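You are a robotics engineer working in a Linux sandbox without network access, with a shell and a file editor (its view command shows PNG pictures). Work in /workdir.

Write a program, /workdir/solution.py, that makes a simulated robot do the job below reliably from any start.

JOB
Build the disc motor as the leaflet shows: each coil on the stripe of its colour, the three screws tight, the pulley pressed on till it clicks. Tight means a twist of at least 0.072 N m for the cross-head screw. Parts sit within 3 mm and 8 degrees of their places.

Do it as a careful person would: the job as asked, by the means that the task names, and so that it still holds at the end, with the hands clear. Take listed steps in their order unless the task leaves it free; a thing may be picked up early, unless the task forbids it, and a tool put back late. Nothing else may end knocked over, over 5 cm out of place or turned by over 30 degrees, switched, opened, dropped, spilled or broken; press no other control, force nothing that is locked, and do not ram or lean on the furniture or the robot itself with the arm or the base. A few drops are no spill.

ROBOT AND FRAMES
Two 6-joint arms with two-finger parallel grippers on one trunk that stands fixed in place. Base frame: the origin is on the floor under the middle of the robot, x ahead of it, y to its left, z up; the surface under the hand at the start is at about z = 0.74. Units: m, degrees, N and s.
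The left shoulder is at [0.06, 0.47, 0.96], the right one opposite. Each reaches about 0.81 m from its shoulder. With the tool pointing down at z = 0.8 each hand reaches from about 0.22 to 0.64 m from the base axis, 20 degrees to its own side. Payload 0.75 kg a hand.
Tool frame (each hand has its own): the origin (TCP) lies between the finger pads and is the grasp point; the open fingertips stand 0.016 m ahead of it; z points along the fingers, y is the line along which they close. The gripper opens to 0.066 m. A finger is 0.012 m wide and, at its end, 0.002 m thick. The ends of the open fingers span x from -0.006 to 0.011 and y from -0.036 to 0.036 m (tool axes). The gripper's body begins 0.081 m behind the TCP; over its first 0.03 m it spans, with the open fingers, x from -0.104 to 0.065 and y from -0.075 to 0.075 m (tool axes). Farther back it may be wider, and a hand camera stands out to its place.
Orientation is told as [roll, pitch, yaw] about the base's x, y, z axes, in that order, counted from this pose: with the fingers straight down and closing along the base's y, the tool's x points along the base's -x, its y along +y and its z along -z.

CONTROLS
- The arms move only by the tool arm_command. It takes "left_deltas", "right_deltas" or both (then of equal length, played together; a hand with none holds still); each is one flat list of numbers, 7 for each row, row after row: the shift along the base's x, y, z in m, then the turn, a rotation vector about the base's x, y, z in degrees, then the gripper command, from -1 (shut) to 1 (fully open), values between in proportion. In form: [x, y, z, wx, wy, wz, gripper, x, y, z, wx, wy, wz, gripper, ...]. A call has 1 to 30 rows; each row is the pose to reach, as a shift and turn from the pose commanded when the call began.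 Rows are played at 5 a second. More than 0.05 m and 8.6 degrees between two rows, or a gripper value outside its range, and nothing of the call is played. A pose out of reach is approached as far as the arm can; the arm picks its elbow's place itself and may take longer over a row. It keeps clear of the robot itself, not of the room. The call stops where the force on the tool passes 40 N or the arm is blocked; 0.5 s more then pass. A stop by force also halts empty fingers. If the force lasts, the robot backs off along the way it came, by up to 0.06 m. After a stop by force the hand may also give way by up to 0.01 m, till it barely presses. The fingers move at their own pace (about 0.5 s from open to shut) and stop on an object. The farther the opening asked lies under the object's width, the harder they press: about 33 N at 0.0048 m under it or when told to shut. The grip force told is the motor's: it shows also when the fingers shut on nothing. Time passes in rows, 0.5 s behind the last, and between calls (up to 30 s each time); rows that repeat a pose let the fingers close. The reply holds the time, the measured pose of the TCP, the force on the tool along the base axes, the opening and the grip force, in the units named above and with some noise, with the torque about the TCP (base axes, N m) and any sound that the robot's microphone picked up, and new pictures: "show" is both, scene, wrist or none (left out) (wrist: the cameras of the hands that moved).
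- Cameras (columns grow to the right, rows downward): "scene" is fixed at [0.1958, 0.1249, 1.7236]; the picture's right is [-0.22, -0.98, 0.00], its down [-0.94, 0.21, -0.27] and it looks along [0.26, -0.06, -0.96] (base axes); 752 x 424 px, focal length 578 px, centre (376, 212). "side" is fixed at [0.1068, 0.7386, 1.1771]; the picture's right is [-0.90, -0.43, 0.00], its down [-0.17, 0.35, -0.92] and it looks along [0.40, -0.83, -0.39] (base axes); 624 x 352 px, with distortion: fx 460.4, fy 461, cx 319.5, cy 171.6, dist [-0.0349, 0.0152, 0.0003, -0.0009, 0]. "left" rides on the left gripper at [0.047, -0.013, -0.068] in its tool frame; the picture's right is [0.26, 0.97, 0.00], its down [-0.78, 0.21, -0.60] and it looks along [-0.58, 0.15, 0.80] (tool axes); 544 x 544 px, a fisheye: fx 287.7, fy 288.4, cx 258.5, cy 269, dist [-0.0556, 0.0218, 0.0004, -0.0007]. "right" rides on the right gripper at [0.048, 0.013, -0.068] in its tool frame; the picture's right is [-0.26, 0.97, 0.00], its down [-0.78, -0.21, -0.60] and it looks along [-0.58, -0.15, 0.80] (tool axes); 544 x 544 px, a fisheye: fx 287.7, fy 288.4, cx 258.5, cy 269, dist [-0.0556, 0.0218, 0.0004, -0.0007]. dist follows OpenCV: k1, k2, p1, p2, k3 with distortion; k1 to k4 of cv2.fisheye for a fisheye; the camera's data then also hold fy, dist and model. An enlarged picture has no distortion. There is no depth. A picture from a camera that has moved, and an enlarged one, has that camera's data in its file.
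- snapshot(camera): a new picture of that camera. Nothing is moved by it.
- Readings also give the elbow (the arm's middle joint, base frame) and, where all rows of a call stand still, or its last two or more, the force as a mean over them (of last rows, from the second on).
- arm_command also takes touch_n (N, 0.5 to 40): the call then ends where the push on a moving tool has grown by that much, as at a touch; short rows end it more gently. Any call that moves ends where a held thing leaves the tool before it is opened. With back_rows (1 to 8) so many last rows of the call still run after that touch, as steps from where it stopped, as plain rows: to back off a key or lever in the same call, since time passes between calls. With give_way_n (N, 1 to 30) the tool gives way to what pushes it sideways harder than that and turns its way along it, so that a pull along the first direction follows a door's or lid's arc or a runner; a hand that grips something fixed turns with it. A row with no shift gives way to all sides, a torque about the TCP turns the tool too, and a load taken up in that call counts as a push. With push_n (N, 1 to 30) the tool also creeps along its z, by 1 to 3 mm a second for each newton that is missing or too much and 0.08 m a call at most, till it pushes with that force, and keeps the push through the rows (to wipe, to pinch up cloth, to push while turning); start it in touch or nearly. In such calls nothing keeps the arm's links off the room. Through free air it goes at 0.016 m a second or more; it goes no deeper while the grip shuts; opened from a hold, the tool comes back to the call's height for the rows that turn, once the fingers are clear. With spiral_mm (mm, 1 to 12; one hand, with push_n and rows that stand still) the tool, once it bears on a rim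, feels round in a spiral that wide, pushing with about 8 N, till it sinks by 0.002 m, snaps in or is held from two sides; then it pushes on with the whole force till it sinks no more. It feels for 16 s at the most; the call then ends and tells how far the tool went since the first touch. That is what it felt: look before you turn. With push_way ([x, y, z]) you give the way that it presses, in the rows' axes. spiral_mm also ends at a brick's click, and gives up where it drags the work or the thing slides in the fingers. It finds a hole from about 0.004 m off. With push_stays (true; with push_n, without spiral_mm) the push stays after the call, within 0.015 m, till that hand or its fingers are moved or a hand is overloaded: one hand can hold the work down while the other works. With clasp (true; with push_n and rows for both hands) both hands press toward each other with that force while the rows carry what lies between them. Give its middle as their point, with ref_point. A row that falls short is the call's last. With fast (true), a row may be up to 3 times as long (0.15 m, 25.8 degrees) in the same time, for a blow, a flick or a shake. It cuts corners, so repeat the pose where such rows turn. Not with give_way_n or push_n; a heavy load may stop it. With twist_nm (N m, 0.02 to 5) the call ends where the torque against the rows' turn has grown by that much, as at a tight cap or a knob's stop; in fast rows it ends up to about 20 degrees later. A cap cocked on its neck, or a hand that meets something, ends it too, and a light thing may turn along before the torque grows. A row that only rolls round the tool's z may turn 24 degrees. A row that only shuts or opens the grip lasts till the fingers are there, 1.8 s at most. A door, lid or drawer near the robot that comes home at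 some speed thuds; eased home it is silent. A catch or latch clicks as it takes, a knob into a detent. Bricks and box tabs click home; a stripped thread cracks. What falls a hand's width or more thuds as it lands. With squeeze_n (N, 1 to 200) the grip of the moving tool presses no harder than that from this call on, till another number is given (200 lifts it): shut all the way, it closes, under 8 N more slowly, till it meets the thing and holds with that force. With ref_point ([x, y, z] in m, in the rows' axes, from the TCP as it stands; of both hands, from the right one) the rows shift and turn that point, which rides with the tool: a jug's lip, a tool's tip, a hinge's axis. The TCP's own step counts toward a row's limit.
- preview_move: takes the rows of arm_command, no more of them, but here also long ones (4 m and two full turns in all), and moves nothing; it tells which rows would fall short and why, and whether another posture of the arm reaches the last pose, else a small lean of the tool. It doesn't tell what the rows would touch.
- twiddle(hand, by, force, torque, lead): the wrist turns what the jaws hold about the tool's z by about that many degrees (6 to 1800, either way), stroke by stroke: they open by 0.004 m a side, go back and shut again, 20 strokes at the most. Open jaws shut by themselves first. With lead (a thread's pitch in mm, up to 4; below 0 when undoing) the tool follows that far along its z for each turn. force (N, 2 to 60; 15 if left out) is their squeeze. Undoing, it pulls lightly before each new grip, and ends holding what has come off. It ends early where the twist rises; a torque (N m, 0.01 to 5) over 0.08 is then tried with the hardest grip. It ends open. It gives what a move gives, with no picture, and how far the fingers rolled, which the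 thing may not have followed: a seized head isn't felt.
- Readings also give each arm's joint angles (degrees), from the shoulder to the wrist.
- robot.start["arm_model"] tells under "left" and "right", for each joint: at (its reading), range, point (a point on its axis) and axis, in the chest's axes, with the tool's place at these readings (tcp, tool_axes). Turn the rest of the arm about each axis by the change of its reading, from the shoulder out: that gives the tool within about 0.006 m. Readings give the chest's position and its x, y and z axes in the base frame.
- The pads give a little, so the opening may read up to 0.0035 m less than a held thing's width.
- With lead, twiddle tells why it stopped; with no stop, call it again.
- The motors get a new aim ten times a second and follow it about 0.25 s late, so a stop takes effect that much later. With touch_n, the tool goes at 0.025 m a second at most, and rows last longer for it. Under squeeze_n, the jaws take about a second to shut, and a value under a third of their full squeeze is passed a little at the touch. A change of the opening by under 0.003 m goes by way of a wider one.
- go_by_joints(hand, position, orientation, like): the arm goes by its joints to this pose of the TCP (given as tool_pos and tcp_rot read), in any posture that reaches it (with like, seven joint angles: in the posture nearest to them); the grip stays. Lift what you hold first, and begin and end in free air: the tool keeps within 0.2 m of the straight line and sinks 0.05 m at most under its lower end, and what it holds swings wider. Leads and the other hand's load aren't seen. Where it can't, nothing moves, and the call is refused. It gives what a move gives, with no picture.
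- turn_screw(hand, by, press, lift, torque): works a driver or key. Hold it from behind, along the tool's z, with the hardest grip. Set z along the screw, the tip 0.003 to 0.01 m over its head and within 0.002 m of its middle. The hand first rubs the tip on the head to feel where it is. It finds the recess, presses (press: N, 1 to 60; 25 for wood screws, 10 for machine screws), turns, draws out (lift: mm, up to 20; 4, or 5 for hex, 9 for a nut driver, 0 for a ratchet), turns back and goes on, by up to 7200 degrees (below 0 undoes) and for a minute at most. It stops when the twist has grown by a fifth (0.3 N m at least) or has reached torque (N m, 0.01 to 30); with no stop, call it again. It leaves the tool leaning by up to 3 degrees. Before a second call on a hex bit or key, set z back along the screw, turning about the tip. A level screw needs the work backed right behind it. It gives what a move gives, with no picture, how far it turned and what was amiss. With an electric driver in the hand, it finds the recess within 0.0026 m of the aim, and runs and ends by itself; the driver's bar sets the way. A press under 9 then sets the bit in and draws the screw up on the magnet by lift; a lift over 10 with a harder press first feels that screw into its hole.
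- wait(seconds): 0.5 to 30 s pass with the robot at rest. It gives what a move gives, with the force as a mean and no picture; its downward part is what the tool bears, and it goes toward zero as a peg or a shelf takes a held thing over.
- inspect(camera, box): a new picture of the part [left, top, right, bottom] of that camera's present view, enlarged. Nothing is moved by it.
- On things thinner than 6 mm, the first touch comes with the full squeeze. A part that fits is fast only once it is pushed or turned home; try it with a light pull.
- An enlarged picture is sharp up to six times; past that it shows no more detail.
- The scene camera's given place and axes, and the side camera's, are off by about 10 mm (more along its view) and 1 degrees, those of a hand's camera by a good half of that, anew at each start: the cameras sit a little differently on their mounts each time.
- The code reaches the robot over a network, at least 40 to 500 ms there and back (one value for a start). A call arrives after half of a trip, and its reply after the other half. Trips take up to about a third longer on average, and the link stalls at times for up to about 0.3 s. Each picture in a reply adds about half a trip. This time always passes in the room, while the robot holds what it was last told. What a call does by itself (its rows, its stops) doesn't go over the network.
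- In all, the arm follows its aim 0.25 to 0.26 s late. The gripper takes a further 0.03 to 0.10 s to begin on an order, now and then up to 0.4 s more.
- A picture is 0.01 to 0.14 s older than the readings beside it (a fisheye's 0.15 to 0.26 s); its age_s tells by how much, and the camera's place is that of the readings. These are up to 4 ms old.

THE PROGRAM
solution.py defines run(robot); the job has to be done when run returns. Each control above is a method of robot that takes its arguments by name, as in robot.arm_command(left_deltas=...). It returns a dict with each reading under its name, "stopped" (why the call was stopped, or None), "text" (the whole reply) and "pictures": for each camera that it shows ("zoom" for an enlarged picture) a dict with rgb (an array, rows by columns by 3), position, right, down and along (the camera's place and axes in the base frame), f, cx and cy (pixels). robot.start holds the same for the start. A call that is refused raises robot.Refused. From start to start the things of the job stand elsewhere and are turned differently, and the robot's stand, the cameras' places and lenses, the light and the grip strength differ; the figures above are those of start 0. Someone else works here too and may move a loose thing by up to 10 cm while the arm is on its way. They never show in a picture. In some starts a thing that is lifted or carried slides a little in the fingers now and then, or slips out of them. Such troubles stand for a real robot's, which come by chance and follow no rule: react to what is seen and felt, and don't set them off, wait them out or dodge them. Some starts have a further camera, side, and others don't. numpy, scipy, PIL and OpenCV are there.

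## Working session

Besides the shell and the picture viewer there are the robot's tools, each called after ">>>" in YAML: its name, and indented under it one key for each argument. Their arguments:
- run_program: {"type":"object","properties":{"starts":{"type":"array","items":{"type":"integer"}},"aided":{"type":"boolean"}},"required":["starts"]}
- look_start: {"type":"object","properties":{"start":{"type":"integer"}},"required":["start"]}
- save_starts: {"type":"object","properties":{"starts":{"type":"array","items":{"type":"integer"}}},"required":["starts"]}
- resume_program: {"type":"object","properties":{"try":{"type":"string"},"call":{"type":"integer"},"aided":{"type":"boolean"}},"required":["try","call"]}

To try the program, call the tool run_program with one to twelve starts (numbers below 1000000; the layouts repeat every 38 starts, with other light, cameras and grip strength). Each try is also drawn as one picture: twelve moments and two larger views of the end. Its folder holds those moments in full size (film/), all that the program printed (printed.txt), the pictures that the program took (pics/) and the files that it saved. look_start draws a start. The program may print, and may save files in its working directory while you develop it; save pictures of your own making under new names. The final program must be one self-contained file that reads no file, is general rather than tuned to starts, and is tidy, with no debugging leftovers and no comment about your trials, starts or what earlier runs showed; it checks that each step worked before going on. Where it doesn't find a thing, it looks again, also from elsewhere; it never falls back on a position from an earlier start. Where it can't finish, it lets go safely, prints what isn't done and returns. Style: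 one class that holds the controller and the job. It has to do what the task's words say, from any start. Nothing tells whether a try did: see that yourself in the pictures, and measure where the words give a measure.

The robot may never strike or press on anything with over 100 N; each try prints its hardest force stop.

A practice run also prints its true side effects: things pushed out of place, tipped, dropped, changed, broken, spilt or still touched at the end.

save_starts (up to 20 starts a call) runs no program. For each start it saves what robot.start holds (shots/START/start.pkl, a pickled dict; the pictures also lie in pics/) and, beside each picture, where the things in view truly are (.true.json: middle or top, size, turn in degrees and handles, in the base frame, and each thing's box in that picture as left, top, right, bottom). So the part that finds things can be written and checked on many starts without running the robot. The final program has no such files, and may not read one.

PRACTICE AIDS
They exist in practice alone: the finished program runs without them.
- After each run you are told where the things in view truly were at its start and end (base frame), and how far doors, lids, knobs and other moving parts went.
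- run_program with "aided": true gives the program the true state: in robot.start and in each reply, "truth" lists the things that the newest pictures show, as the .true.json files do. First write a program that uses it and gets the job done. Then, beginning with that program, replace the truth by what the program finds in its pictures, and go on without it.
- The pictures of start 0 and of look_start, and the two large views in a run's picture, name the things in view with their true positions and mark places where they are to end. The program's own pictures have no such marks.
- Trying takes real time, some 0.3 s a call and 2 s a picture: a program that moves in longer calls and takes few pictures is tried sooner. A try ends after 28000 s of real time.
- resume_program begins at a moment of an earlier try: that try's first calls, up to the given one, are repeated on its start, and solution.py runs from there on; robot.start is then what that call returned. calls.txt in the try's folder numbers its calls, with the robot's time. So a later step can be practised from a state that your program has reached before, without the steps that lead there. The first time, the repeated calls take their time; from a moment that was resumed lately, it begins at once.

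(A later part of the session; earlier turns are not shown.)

View /workdir/v/a.png

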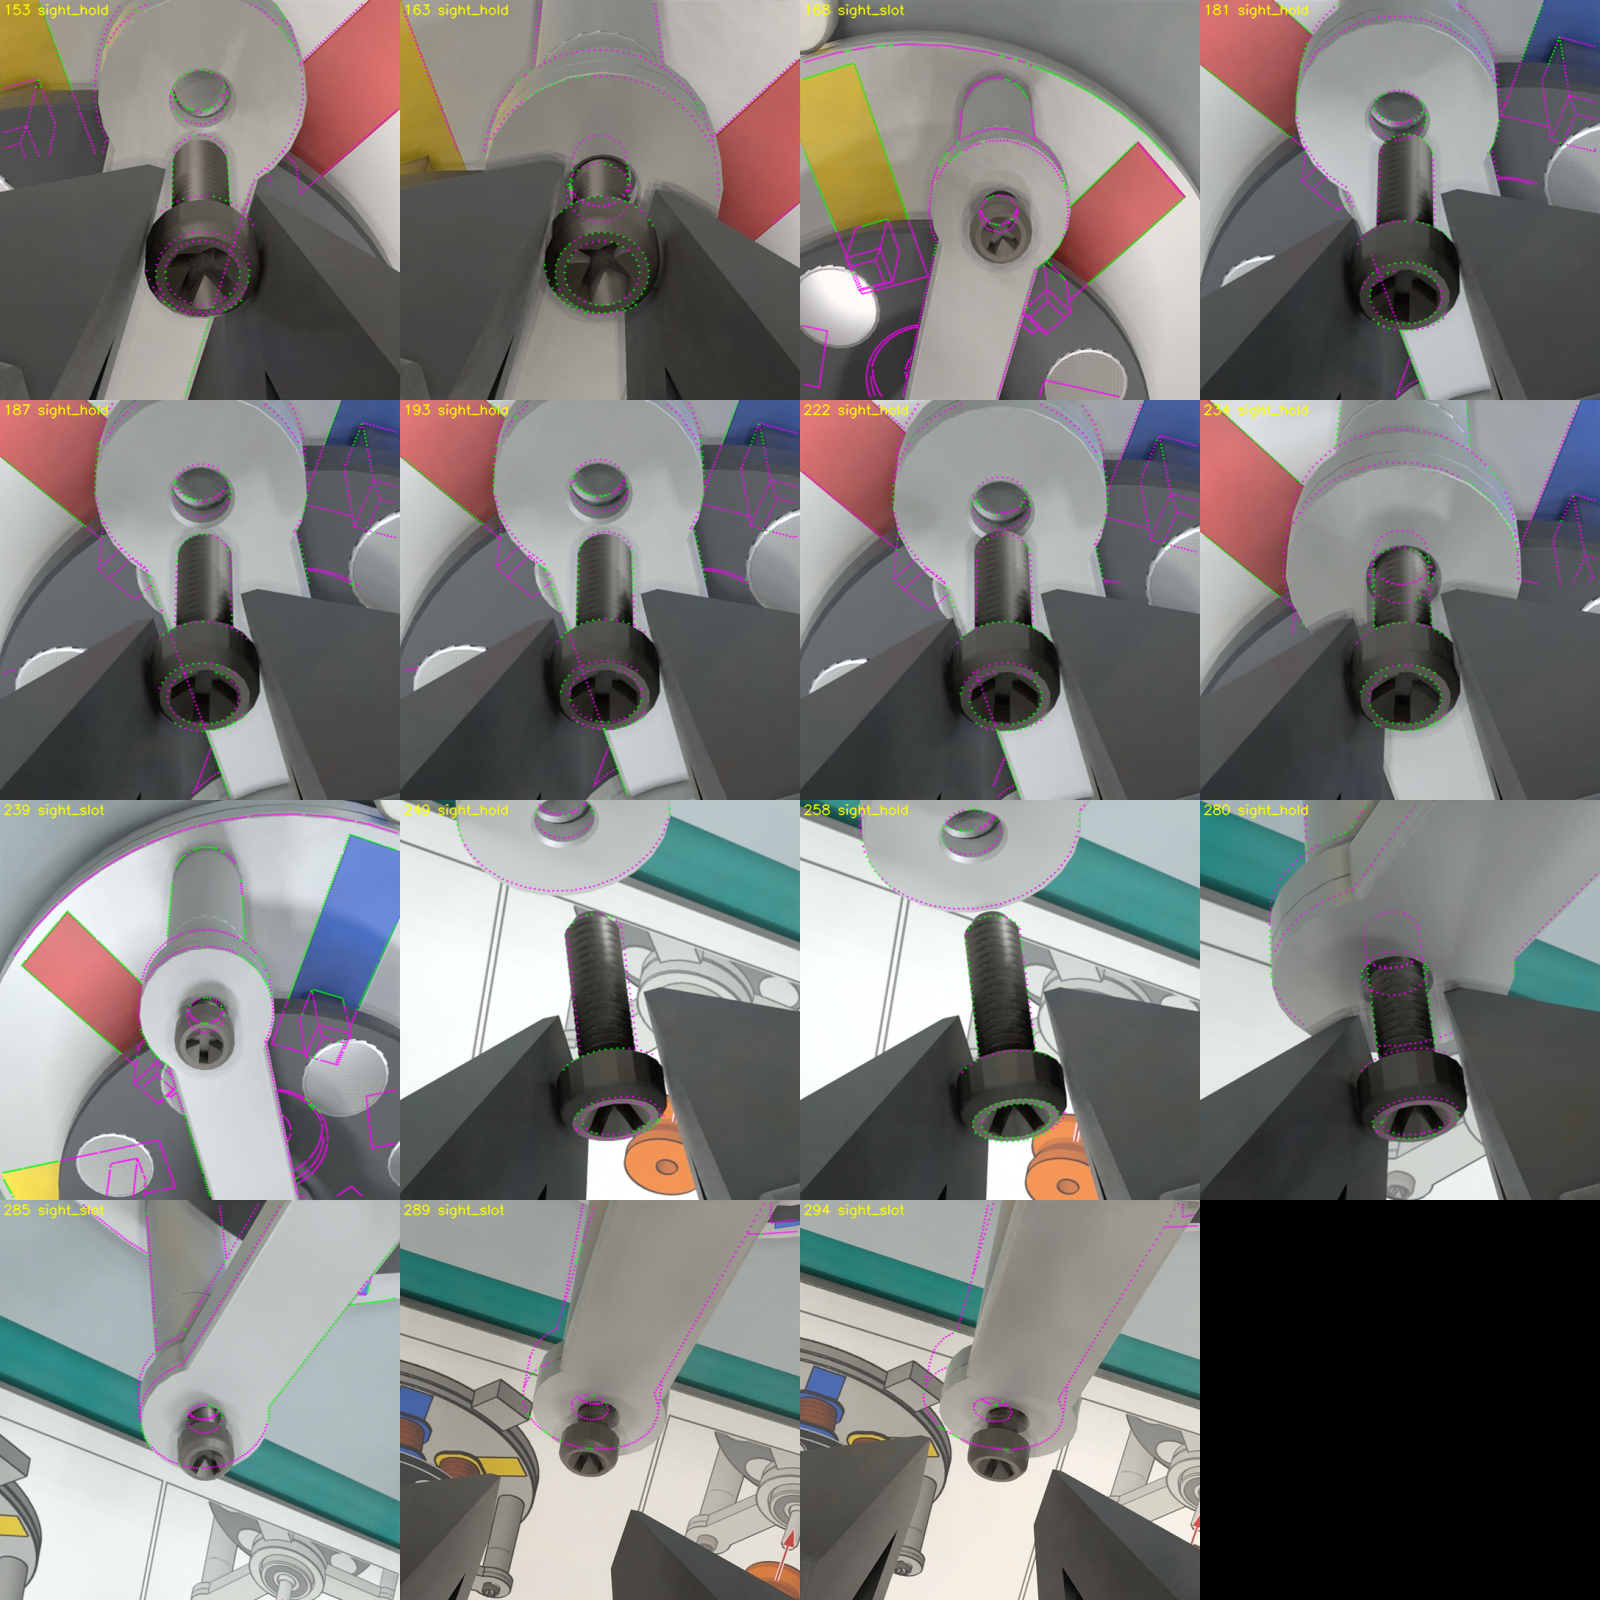

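```bash
cd /workdir; head -30 v/t8.py; echo ----; head -30 v/t10.py; echo ---; head -30 v/t9.py; echo; grep -h "examine\|PLAN\|SETBACK\| slot\| gap" runs/029_start0/notes.txt runs/029_start1/notes.txt runs/029_start2/notes.txt | cut -c1-170
```

```text
exec(open('/workdir/lib.py').read())
for s in (1,5,8,9,13,14,16,19,21,22):
    L=getrun('028_start%d'%s)
    if s==1: print(L.arms[0].shoulder,L.arms[0].links)
    for way in (0,120):
      o=[]
      for a in L.arms:
        p=apply(L.base,polar(64,way,67))
        for tilt in (0,4,8,12):
            rot=tool_axes(heading(p-a.shoulder),tilt); t=pose(rot,p-rot@(0,0,14)); q=joints_for(a,t)
            o.append(int(np.degrees(q[2])))
        o.append('|%d|'%span(p,a.shoulder))
      print(s,base_of(s)[:2],way,*o)
----
src=open('/workdir/v/t9.py').read().split('for s in [int')[0]; exec(src)
cases=[(0,(120,105)),(5,(122,-15)),(5,(119,42)),(10,(30,333)),(11,(123,44)),(12,(119,76)),(14,(108,7)),(14,(242,241)),(17,(200,239)),(18,(120,20)),(19,(103,312)),(20,(120,25)),(21,(116,36))]
for s,xy in cases:
    d=world(s); t=min(d.things,key=lambda t:span(apply(inv(d.base),t.at[:3,3]),xy)); k=t.kind; obs=d.obstacles([t])
    print('==',s,k.name,t.at[:3,3].round(),'others',[(u.kind.name[:5],apply(inv(d.base),u.at[:3,3]).round()) for u in d.things if u is not t and span(u.at[:3,3],t.at[:3,3])<70])
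    rows=[]
    for arm,grip,pitch in product(d.arms,k.grips,range(-120,121,5)):
        for way in turns(k):
            tool=t.at@spun(way)@holding(grip,pitch)
            if tool[2,2]>-0.2: continue
            q=joints_for(arm,tool)
            if freedom(q)>0:
                c=clearance(d.base,obs,tool,grip.width+8)
                rows.append((min(c[0]+1.5,c[1]-1,4)-strain(q)/20,arm.hand[0],grip.width,int(grip.at[2,3]),pitch,way,round(angle(tool[:3,2],-UP)),round(heading(tool[:3,2])),np.degrees(q).round(),round(strain(q),1),np.round(c,1)))
    rows.sort(key=lambda r:-r[0]); print(len(rows))
    for r in rows[:4]: print('   ',*r[1:])
---
exec(open('/workdir/lib.py').read())
import copy
MotorBuilder.note=lambda *a:None
L0=getrun('028_start1'); LEAF={}
def world(s):
    d=MotorBuilder.__new__(MotorBuilder); d.arms=copy.deepcopy(L0.arms)
    for a in d.arms: a.errors=a.errors*0
    d.base=spun(0,base_of(s)); d.things=[]; lf=spun(0,(170,0,-9))
    if s in SET:
        L=getrun('028_start%d'%s); F=pickle.load(open(L.dir+'/found.pkl','rb')); lf=inv(L.base)@F['leaflet']
    for t in true_parts(s):
        k=t.kind; c=t.c.copy()
        out=np.array([(c[0]>100)*1.-(c[0]<-165),(c[1]>280 and -165<c[0]<110)*1.,0]); out=out if out.any() else Y
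        rot=turn(np.cross(UP,out),t.tilt)@turn(UP,t.yaw if t.tilt<80 else 90*round(t.yaw/90))
        at=spun(0,(25,-190,14)) if k is PLATE else pose(rot,c-rot@(0,0,11)*(k is ROTOR))
        if s in SET:
            f=min([inv(L.base)@a for n,a in F['things'] if n==k.name],key=lambda a:span(a[:3,3],at[:3,3]))
            if abs(angle(f[:3,2],UP)-t.tilt)<10: at=f
        d.things.append(Record(kind=k,at=d.base@at,done=False,relays=0))
    d.fixed=np.r_[apply(d.base,dots(joined(base_shape(),fixtures_shape()),3)),apply(d.base@lf,dots(leaflet_shape(),7))]
    return d
def show(t,p,t0):
    r=inv(d.base)@t.at
    if p.cost==math.inf: return '%s %s t%d NO PLAN'%(t.kind.name,r[:3,3].round(),angle(r[:3,2],UP))
    h=inv(p.take.tool)@t.at
    return '%s %s t%d: %s cost %.1f (take %.1f tilt %d elb %d; end %.1f tilt %d elb %d) pitch %d w%.0f -> %s t%d %.1fs'%(t.kind.name,r[:3,3].round(),angle(r[:3,2],UP),p.arm.hand[0],p.cost,p.take.cost,angle(p.take.tool[:3,2],-UP),np.degrees(joints_for(p.arm,p.take.tool)[2]),p.end.cost,angle(p.end.tool[:3,2],-UP),np.degrees(joints_for(p.arm,p.end.tool)[2]),angle(h[:3,2],-UP),p.grip.width,p.end.slot.name[4:] if p.end.slot else (inv(d.base)@p.end.seat)[:3,3].round(),angle(p.end.seat[:3,2],UP),time.time()-t0)
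for s in [int(a) for a in sys.argv[2:]]:
    d=world(s); print('=====',s,d.base[:2,3]); relays=0
    for step in leaflet_steps((BLUE,RED,YELLOW)*2):
        for t in [t for t in d.things if not t.done and any(t.kind is sl.kind for sl in step)]:

37 t74 PLAN bearing right 1.94 [-125.  115.   13.] tilt 1 w 30 [ 60. -25.  47.   3.  56.   0.] [ 44. -28.  53.  -2.  54.  17.] the lower bearing
39 t104 examine bearing right 0.83 243 [ 0.45 -1.38 -0.47] [0. 0. 1.]
44 t112  gap 28.7 30
57 t127  slot 0.81 422 [0.22 0.61 0.18] [-0.39 -0.13  0.43]
57 t127 PLAN blue coil right 0.47 [ -88. -152.    9.] tilt 0 w 23.8 [ 35. -46.  90.   4.  49.  31.] [ 47. -29.  51.  -4.  67. -70.] the blue coil at 210 degrees
59 t139 examine blue coil right 0.86 116 [-0.23  0.11  0.72] [-0.  0.  1.]
62 t145  gap 22.7 23.8
104 t192  slot 0.77 278 [0.15 0.09 0.49] [-0.31 -1.24  0.47]
104 t192 PLAN blue coil right 4.22 [-169.  143.   10.] tilt 1 w 26 [ 58. -13.  27.  23.  75. -95.] [ 44. -27.  51.  -6.  45.  19.] the blue coil at 30 degrees
106 t204 examine blue coil right 0.66 112 [ 0.13 -0.8  -1.44] [ 0.01 -0.01  1.  ]
111 t213  gap 24.9 26
130 t239  slot 0.76 281 [0.47 0.13 0.46] [-0.05 -0.36  0.37]
130 t239 PLAN yellow coil left 5.66 [ 11. 214.  11.] tilt 0 w 23.8 [-35. -29.  56.  -6.  62.  53.] [-52. -45.  87.   0.  45. -11.] [-145.  180.    9.]
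133 t256 examine yellow coil left 0.77 111 [ 0.63  0.75 -0.14] [0. 0. 1.]
136 t263  gap 22.9 23.8
143 t274 PLAN red coil left 2.88 [ 69. 382.   3.] tilt 1 w 23.8 [-17. -34.  68.  -2.  52.  -1.] [-54. -31.  59.  -2.  53.   3.] [-105.   80.   10.]
145 t284 examine red coil left 0.83 110 [ 0.36  0.78 -0.38] [0. 0. 1.]
149 t292  gap 22.8 23.8
156 t303 PLAN red coil right 0.75 [-105.   80.    9.] tilt 0 w 23.8 [ 55. -22.  42.   6.  66. -67.] [ 42. -30.  54.  -3.  61.  45.] the red coil at 270 degrees
159 t318 examine red coil right 0.63 116 [ 0.9  -1.32 -1.77] [ 0.08 -0.12  0.99]
166 t329  gap 22.5 23.8
187 t357  slot 0.74 286 [0.53 0.17 0.87] [0.59 0.12 0.22]
187 t357 PLAN yellow coil right 3.56 [-145.  180.    9.] tilt 0 w 27.9 [ 62. -18.  36.  11.  52. -27.] [ 44. -31.  58. -14.  45.  44.] the yellow coil at 330 degrees
189 t368 examine yellow coil right 0.83 116 [ 0.54 -2.15  0.75] [-0.01  0.    1.  ]
193 t376  gap 26.0 27.9
220 t407  slot 0.74 287 [0.56 0.29 0.33] [ 0.61 -0.01  0.1 ]
220 t407 PLAN yellow coil right 7.12 [119. -38.   6.] tilt 27 w 26 [ 27. -16.  35.  29.  51. -22.] [ 34. -35.  71. -23.  33.  51.] [  75. -120.   13.]
222 t416 examine yellow coil right 0.72 115 [ 0.89  0.27 -0.73] [ 0.47 -0.02  0.88]
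225 t423  gap 24.7 26
232 t434 PLAN yellow coil right 0.5 [  75. -120.    9.] tilt 0 w 23.8 [ 26. -26.  50.  11.  60. -67.] [ 47. -31.  56.   4.  53. -14.] the yellow coil at 150 degrees
234 t442 examine yellow coil right 0.82 111 [ 0.88 -1.6  -2.77] [ 0. -0.  1.]
240 t452  gap 22.3 23.8
260 t475  slot 0.76 280 [0.18 0.38 0.15] [ 0.35 -0.63  0.56]
260 t475 PLAN red coil left 17.95 [120. 104.   6.] tilt 26 w 23.8 [-45. -11.  33.  42.  40. 110.] [-67. -20.  53.  36.  94.  39.] [-145.  180.   13.]
264 t490 examine red coil left 0.8 118 [ 0.94 -0.21  2.25] [ 0.45 -0.01  0.89]
269 t498  gap 22.9 23.8
276 t511 PLAN red coil right 6.67 [-145.  180.    9.] tilt 0 w 23.8 [ 65. -14.  28.   1.  60.   3.] [ 50. -22.  40. -12.  61.  56.] the red coil at 90 degrees
279 t523 examine red coil right 0.82 112 [ 0.11 -3.43  0.13] [0.   0.01 1.  ]
284 t532  gap 22.9 23.8
301 t552  slot 0.76 264 [0.75 0.1  0.79] [0.66 0.13 0.14]
301 t552 PLAN rotor left 4.92 [-105.  272.   32.] tilt 0 w 7.6 [-27. -41.  74. -27.  84. 138.] [-53. -24.  39.   6.  42. -14.] the rotor
305 t564 examine rotor left 0.74 214 [ 0.43 -0.6  -0.71] [ 0. -0.  1.]
308 t570  gap 8.5 7.6
335 t613  slot 0.75 389 [-0.38  0.51  0.5 ] [0.41 0.82 0.24]
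335 t613 PLAN sleeve left 6.76 [ 26. 299.   1.] tilt 87 w 18 [-12. -34.  83. -63.  48. -59.] [-57. -25.  49.  38.  32. -57.] the sleeve
338 t621 examine sleeve left 0.57 163 [-0.38 -2.7  -0.78] [ 0.04 -0.97  0.24]
338 t621 PLAN sleeve left 6.42 [ 26. 296.   1.] tilt 105 w 18 [-37. -15.  36.  21.  91.  42.] [-57. -25.  49.  38.  32. -57.] the sleeve
341 t630 examine sleeve left 0.77 188 [ 0.5   4.57 -3.27] [-0.05  0.99  0.09]
341 t630 PLAN sleeve left 6.55 [ 26. 301.   1.] tilt 84 w 18 [-12. -35.  83. -60.  47. -63.] [-57. -25.  49.  38.  32. -57.] the sleeve
344 t640 examine sleeve left 0.64 182 [-0.16 -4.24 -2.3 ] [ 0.03 -0.98  0.2 ]
344 t640 PLAN sleeve left 7.24 [ 26. 297.   1.] tilt 102 w 18 [-38. -12.  31.  23.  95.  42.] [-57. -25.  49.  38.  32. -57.] the sleeve
347 t653 examine sleeve left 0.66 162 [ 0.68  4.22 -3.04] [-0.05  0.99  0.16]
347 t653 PLAN sleeve left 5.36 [ 27. 301.   1.] tilt 80 w 18 [-12. -35.  83. -61.  47. -62.] [-53. -26.  48.  10.  30. -18.] the sleeve
350 t662 examine sleeve left 0.6 163 [-0.96 -5.19 -2.89] [ 0.05 -0.97  0.24]
350 t662 PLAN sleeve left 6.63 [ 26. 296.   1.] tilt 104 w 18 [-38. -14.  34.  22.  92.  42.] [-57. -25.  49.  38.  32. -57.] the sleeve
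353 t671 examine sleeve left 0.8 143 [ 0.99  3.56 -1.2 ] [-0.04  1.    0.03]
353 t671 PLAN sleeve left 6.5 [ 27. 300.   1.] tilt 84 w 18 [-13. -35.  83. -59.  47. -64.] [-57. -25.  49.  38.  32. -57.] the sleeve
356 t680 examine sleeve left 0.63 163 [-1.37 -4.18 -2.62] [ 0.04 -0.97  0.23]
356 t680 PLAN sleeve left 6.78 [ 26. 296.   1.] tilt 103 w 18 [-38. -13.  33.  22.  93.  42.] [-57. -25.  49.  38.  32. -57.] the sleeve
359 t689 examine sleeve left 0.71 163 [ 0.17  4.72 -3.55] [-0.04  0.99  0.14]
359 t689 PLAN sleeve left 5.48 [ 26. 301.   1.] tilt 81 w 18 [-11. -34.  83. -63.  48. -60.] [-53. -26.  48.  10.  30. -18.] the sleeve
362 t697 examine sleeve left 0.6 162 [-0.06 -5.33 -2.12] [ 0.05 -0.96  0.26]
362 t697 PLAN sleeve left 6.34 [ 26. 296.   1.] tilt 105 w 18 [-37. -15.  36.  21.  90.  42.] [-57. -25.  49.  38.  32. -57.] the sleeve
365 t706 examine sleeve left 0.78 174 [ 0.88  3.4  -0.84] [-0.05  1.    0.07]
365 t706 PLAN sleeve left 6.64 [ 27. 300.   0.] tilt 85 w 18 [-12. -34.  83. -62.  47. -62.] [-57. -25.  49.  38.  32. -57.] the sleeve
368 t716 examine sleeve left 0.59 162 [-1.53 -3.59 -2.95] [ 0.05 -0.97  0.24]
368 t716 PLAN sleeve left 6.52 [ 25. 296.   1.] tilt 104 w 18 [-37. -14.  35.  21.  92.  42.] [-57. -25.  49.  38.  32. -57.] the sleeve
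371 t724 examine sleeve left 0.76 163 [ 1.11  4.27 -2.11] [-0.05  0.99  0.1 ]
371 t724 PLAN sleeve left 6.54 [ 27. 300.   1.] tilt 84 w 18 [-12. -35.  83. -60.  47. -63.] [-57. -25.  49.  38.  32. -57.] the sleeve
374 t733 examine sleeve left 0.63 163 [-1.21 -4.01 -2.69] [ 0.04 -0.97  0.23]
374 t733 PLAN sleeve left 6.6 [ 26. 297.   1.] tilt 104 w 18 [-37. -14.  34.  22.  92.  42.] [-57. -25.  49.  38.  32. -57.] the sleeve
377 t742 examine sleeve left 0.77 174 [ 1.14  3.1  -1.48] [-0.06  0.99  0.09]
377 t742 PLAN sleeve left 6.53 [ 27. 300.   1.] tilt 84 w 18 [-12. -35.  83. -60.  47. -63.] [-57. -25.  49.  38.  32. -57.] the sleeve
380 t751 examine sleeve left 0.64 162 [-1.5  -3.62 -2.18] [ 0.06 -0.97  0.22]
380 t751 PLAN sleeve left 6.91 [ 25. 296.   1.] tilt 103 w 18 [-38. -13.  33.  22.  94.  42.] [-57. -25.  49.  38.  32. -57.] the sleeve
383 t760 examine sleeve left 0.8 144 [ 0.57  3.37 -3.24] [-0.04  1.    0.02]
37 t83 PLAN bearing right 0.64 [-124.  114.   10.] tilt 10 w 30 [ 58. -38.  74. -12.  47.   4.] [ 37. -32.  60.  -4.  62.   4.] the lower bearing
39 t115 examine bearing right 0.87 243 [-1.67  0.85  2.97] [0. 0. 1.]
39 t115 PLAN bearing right 0.55 [-125.  115.   13.] tilt 0 w 30 [ 56. -33.  63.  -4.  61.  -4.] [ 37. -32.  60.  -4.  62.   4.] the lower bearing
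41 t120 examine bearing right 0.81 244 [ 0.07  0.09 -0.01] [ 0.01 -0.    1.  ]
44 t126  gap 28.8 30
57 t144  slot 0.81 430 [0.21 0.26 0.25] [-0.26  0.18  0.7 ]
57 t144 PLAN blue coil right 0.35 [-122.  171.   10.] tilt 0 w 23.8 [ 58. -26.  51.  -1.  62. -31.] [ 36. -40.  75.   2.  57. -90.] the blue coil at 210 degrees
59 t158 examine blue coil right 0.5 113 [ 0.95  5.49 -4.93] [-0.07 -0.18  0.98]
59 t158 PLAN blue coil right 0.19 [-121.  177.   12.] tilt 11 w 23.8 [ 59. -31.  59.  -4.  51. -29.] [ 38. -40.  74.  -4.  57. -85.] the blue coil at 210 degrees
61 t170 examine blue coil right 0.5 114 [-0.44  0.26 -7.52] [ 0.02 -0.17  0.99]
64 t177  gap 20.8 23.8
80 t198  slot 0.81 281 [0.73 0.21 0.33] [-0.95 -0.36  0.71]
80 t198 PLAN yellow coil left 2.29 [ 49. 378.   1.] tilt 0 w 23.8 [-28. -28.  56.  -4.  61.  60.] [-59. -31.  59.   0.  58.  19.] [-145.  180.    9.]
83 t217 examine yellow coil left 0.86 114 [0.72 0.02 1.58] [ 0. -0.  1.]
86 t225  gap 23.0 23.8
93 t240 PLAN yellow coil right 0.2 [-145.  180.    9.] tilt 0 w 23.8 [ 60. -27.  51.  -0.  63. -46.] [ 40. -39.  71.  -2.  54. -24.] the yellow coil at 150 degrees
96 t259 examine yellow coil right 0.83 110 [ 1.48 -0.74  0.94] [-0. -0.  1.]
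99 t266  gap 23.1 23.8
116 t288  slot 0.76 277 [0.41 0.14 0.2 ] [-0.52 -0.08  0.17]
116 t288 PLAN red coil left 3.08 [ 33. 273.  11.] tilt 0 w 23.8 [-35. -23.  45. -12.  62.  64.] [-59. -34.  66.   1.  49.   4.] [-145.  180.   10.]
119 t308 examine red coil left 0.75 112 [ 0.72  0.01 -0.1 ] [ 0. -0.  1.]
123 t316  gap 23.0 23.8
130 t330 PLAN red coil right 0.28 [-145.  180.    9.] tilt 0 w 23.8 [ 60. -26.  50.   1.  65. -62.] [ 34. -40.  73.  -8.  53.  34.] the red coil at 270 degrees
133 t346 examine red coil right 0.56 117 [-0.89  1.98 -3.59] [ 0.13 -0.11  0.99]
133 t346 PLAN red coil right 0.32 [-146.  182.   11.] tilt 9 w 23.8 [ 58. -25.  48.   6.  66. -67.] [ 33. -37.  68.  -4.  60.  31.] the red coil at 270 degrees
135 t353 examine red coil right 0.55 109 [ 0.06  1.07 -6.36] [ 0.04 -0.15  0.99]
135 t353 PLAN red coil right 0.28 [-144.  179.    9.] tilt 0 w 23.8 [ 60. -26.  50.   1.  65. -62.] [ 34. -40.  73.  -8.  53.  34.] the red coil at 270 degrees
137 t362 examine red coil right 0.55 112 [-1.5   4.35 -4.2 ] [ 0.02 -0.18  0.98]
137 t362 PLAN red coil right 0.09 [-145.  183.   12.] tilt 10 w 23.8 [ 60. -30.  59.   3.  54. -64.] [ 33. -37.  68.  -4.  60.  31.] the red coil at 270 degrees
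139 t371 examine red coil right 0.56 113 [ 0.1   0.77 -6.92] [ 0.03 -0.15  0.99]
143 t379  gap 21.1 23.8
158 t403  slot 0.79 277 [0.78 0.43 0.36] [-0.27 -0.14  0.44]
158 t403 PLAN red coil right 7.77 [119.  63.   6.] tilt 28 w 26 [ 28. -12.  29.  24.  58. 156.] [ -9. -25.  55.  14.  86.  31.] [  35. -320.    3.]
160 t418 examine red coil right 0.58 110 [-0.42  1.59 -2.46] [ 0.4  -0.11  0.91]
160 t418 PLAN red coil right 6.82 [119.  65.   5.] tilt 24 w 26 [ 27. -15.  36.  30.  53. 150.] [ -9. -25.  55.  14.  86.  31.] [  35. -320.    2.]
162 t427 examine red coil right 0.61 113 [-0.94  0.59 -1.47] [ 0.48 -0.13  0.87]
167 t437  gap 25.1 26
174 t452 PLAN red coil right 0.13 [  35. -320.    0.] tilt 0 w 23.8 [ -2. -42.  85.   1.  45. -49.] [ 41. -31.  57.  -8.  62.  40.] the red coil at 90 degrees
176 t462 examine red coil right 0.85 110 [3.93 1.15 1.37] [0.   0.01 1.  ]
180 t470  gap 23.1 23.8
211 t510  slot 0.78 285 [0.38 0.2  0.32] [-0.44 -0.17  0.45]
211 t510 PLAN blue coil left 11.97 [120. 182.   6.] tilt 23 w 27.9 [-40. -11.  31.  -4.  31. -10.] [ -73.  -28.   64.   50.   62. -112.] [-145.  180.   13.]
214 t522 examine blue coil left 0.56 94 [ 2.78 -0.67 -2.73] [ 0.48 -0.04  0.88]
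214 t522 PLAN blue coil left 17.57 [124. 181.   5.] tilt 28 w 27.9 [-40. -11.  31.  -4.  29.  19.] [ -71.  -24.   59.   44.   82. -130.] [-145.  240.   13.]
216 t533 examine blue coil left 0.57 79 [-3.91  2.79  1.66] [ 0.46 -0.03  0.89]
216 t533 PLAN blue coil left 12.63 [120. 184.   5.] tilt 28 w 26 [-39. -12.  32.  -6.  31.  -8.] [ -71.  -24.   59.   44.   82. -130.] [-145.  240.   13.]
218 t540 examine blue coil left 0.56 94 [ 3.42 -2.43 -1.81] [ 0.48 -0.04  0.88]
218 t540 PLAN blue coil left 17.31 [124. 181.   5.] tilt 28 w 27.9 [-40. -11.  31.  -3.  29.  18.] [ -71.  -24.   59.   44.   82. -130.] [-145.  240.   13.]
220 t553 examine blue coil left 0.59 86 [-2.62  1.04  0.91] [ 0.47 -0.02  0.88]
223 t560  gap 25.6 27.9
230 t576 PLAN blue coil right 0.97 [-145.  180.    9.] tilt 0 w 23.8 [ 61. -27.  53.  -2.  61. -18.] [ 35. -26.  46.   1.  71. -89.] the blue coil at 30 degrees
233 t589 examine blue coil right 0.54 115 [-6.55  4.39 -4.12] [-0.11 -0.16  0.98]
233 t589 PLAN blue coil right 0.96 [-151.  185.   12.] tilt 10 w 23.8 [ 63. -32.  61.  -6.  51.  -8.] [ 37. -25.  45.  -4.  71. -86.] the blue coil at 30 degrees
235 t594 examine blue coil right 0.52 116 [ 0.53  0.85 -7.59] [-0.01 -0.17  0.99]
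242 t607  gap 21.2 23.8
259 t631  slot 0.79 275 [0.74 0.36 0.42] [-0.81 -0.31  0.19]
259 t631 PLAN yellow coil left 63.83 [134. 263.   6.] tilt 91 w 27.9 [-45. -12.  35.  51.  50. -73.] [-32. -12.  31.  -6. 106. 166.] [-45. 380.   6.]
262 t645 examine yellow coil left 0.77 106 [-0.47  0.3  -1.08] [ 0.99  0.1  -0.01]
268 t656  gap 26.5 27.9
276 t676 PLAN yellow coil left 16.21 [-45. 380.   5.] tilt 89 w 27.9 [-37. -47.  96.  12.  28. -27.] [-76. -25.  64.  60.  66.  58.] [-145.  180.   14.]
279 t688 examine yellow coil left 0.56 116 [0.76 1.61 0.09] [-0.96  0.29  0.01]
285 t698  gap 26.3 27.9
293 t716 PLAN yellow coil right 0.43 [-145.  180.    9.] tilt 0 w 23.8 [ 60. -24.  47.   1.  68. -89.] [ 40. -39.  71.  -2.  54. -24.] the yellow coil at 150 degrees
297 t729 examine yellow coil right 0.26 155 [-9.84  2.49 -3.53] [0.52 0.47 0.71]
301 t739 PLAN yellow coil right 0.31 [-159.  176.    9.] tilt 1 w 23.8 [ 61. -26.  50.   1.  68. -90.] [ 40. -39.  71.  -2.  54. -24.] the yellow coil at 150 degrees
304 t749 examine yellow coil right 0.85 111 [-0.36 -0.51  0.81] [-0. -0.  1.]
309 t759  gap 22.8 23.8
325 t782  slot 0.78 277 [-0.1   0.08  0.36] [-0.83 -0.55  1.02]
325 t782 PLAN rotor right 3.69 [-59. 270.  30.] tilt 0 w 7.6 [ 58. -22.  35.  -2.  48.  -5.] [ 31. -51.  89.  26.  30. -55.] the rotor
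327 t787 examine rotor right 0.85 216 [-0.23  0.66  0.61] [-0. -0.  1.]
331 t795  gap 7.0 7.6
358 t837  slot 0.76 394 [0.03 0.42 0.19] [-0.56 -0.38  0.67]
358 t837 PLAN sleeve right 0.03 [ -52. -133.    6.] tilt 1 w 18 [ 27. -48.  95.  -6.  44.  -7.] [ 37. -37.  59.  -4.  69.  19.] the sleeve
360 t842 examine sleeve right 0.76 239 [-0.25  0.59  0.36] [-0. -0.  1.]
366 t852  gap 16.9 18
385 t878  slot 0.52 328 [1.16 0.83 0.11] [ 0.67  0.01 -0.56]
37 t78 PLAN bearing right 0.54 [-125.  115.   13.] tilt 2 w 30 [ 55. -32.  61.  -2.  64.   4.] [ 36. -32.  61.  -1.  62.   1.] the lower bearing
39 t109 examine bearing right 0.65 246 [ 1.35  0.24 -2.17] [-0.11 -0.04  0.99]
42 t116  gap 28.2 30
57 t134  slot 0.85 437 [0.23 0.05 0.3 ] [ 0.1  -0.1   0.56]
57 t134 PLAN rotor right 0.77 [-138.  228.   30.] tilt 0 w 7.6 [ 62. -30.  48.  -1.  58.  -4.] [ 35. -47.  77.   3.  46. -18.] the rotor
59 t138 examine rotor right 0.8 217 [0.49 0.1  0.47] [ 0. -0.  1.]
63 t146  gap 6.8 7.6
82 t172  slot 0.75 402 [-0.15  0.33  0.18] [0.42 0.05 0.34]
82 t172 PLAN sleeve right 0.05 [-199. -154.   -3.] tilt 4 w 18 [ 34. -61. 124.  -1.  32.  -3.] [ 36. -37.  60.  -1.  68.  16.] the sleeve
84 t176 examine sleeve right 0.65 255 [ 3.09  0.3  -1.27] [-0.32 -0.04  0.95]
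84 t176 PLAN sleeve right 1.08 [-196. -154.   -0.] tilt 18 w 18 [ 36. -62. 125.  -8.  30.   6.] [ 27. -37.  62.  20.  68.  74.] the sleeve
86 t178 examine sleeve right 0.62 256 [ 0.54 -0.32 -4.41] [-0.3  -0.09  0.95]
90 t186  gap 16.7 18
109 t209  slot 0.49 290 [0.74 1.68 9.79] [ 0.25 -0.17  0.17]
109 t209 PLAN sleeve right 0.05 [ 1.  1. 57.] tilt 9 w 18 [ 35. -42.  72.   0.  51.   0.] [ 36. -37.  60.  -1.  68.  16.] the sleeve
111 t213 examine sleeve right 0.74 173 [-0.3  -0.8  -0.21] [ 0.   -0.01  1.  ]
111 t213 PLAN sleeve right 0.0 [ 1.  0. 57.] tilt 0 w 18 [ 36. -36.  60.  -1.  67.   1.] [ 36. -37.  60.  -1.  68.  16.] the sleeve
113 t215 examine sleeve right 0.67 176 [ 0.27 -0.28 -0.78] [-0.01  0.02  1.  ]
116 t221  gap 7.0 18
138 t250  slot 0.14 364 [14.83  0.42  2.74] [-0.72 -0.02 -0.18]
159 t290 SETBACK RuntimeError('a sleeve is nowhere to be seen') 
181 t338 SETBACK RuntimeError('a sleeve is nowhere to be seen') 
203 t381 SETBACK RuntimeError('a sleeve is nowhere to be seen') 
225 t423 SETBACK RuntimeError('a sleeve is nowhere to be seen') 
247 t470 SETBACK RuntimeError('a sleeve is nowhere to be seen') 
269 t514 SETBACK RuntimeError('a sleeve is nowhere to be seen') 
291 t555 SETBACK RuntimeError('a sleeve is nowhere to be seen') 
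313 t603 SETBACK RuntimeError('a sleeve is nowhere to be seen') 
335 t646 SETBACK RuntimeError('a sleeve is nowhere to be seen') 
357 t688 SETBACK RuntimeError('a sleeve is nowhere to be seen') 
379 t736 SETBACK RuntimeError('a sleeve is nowhere to be seen') 
401 t779 SETBACK RuntimeError('a sleeve is nowhere to be seen') 
```

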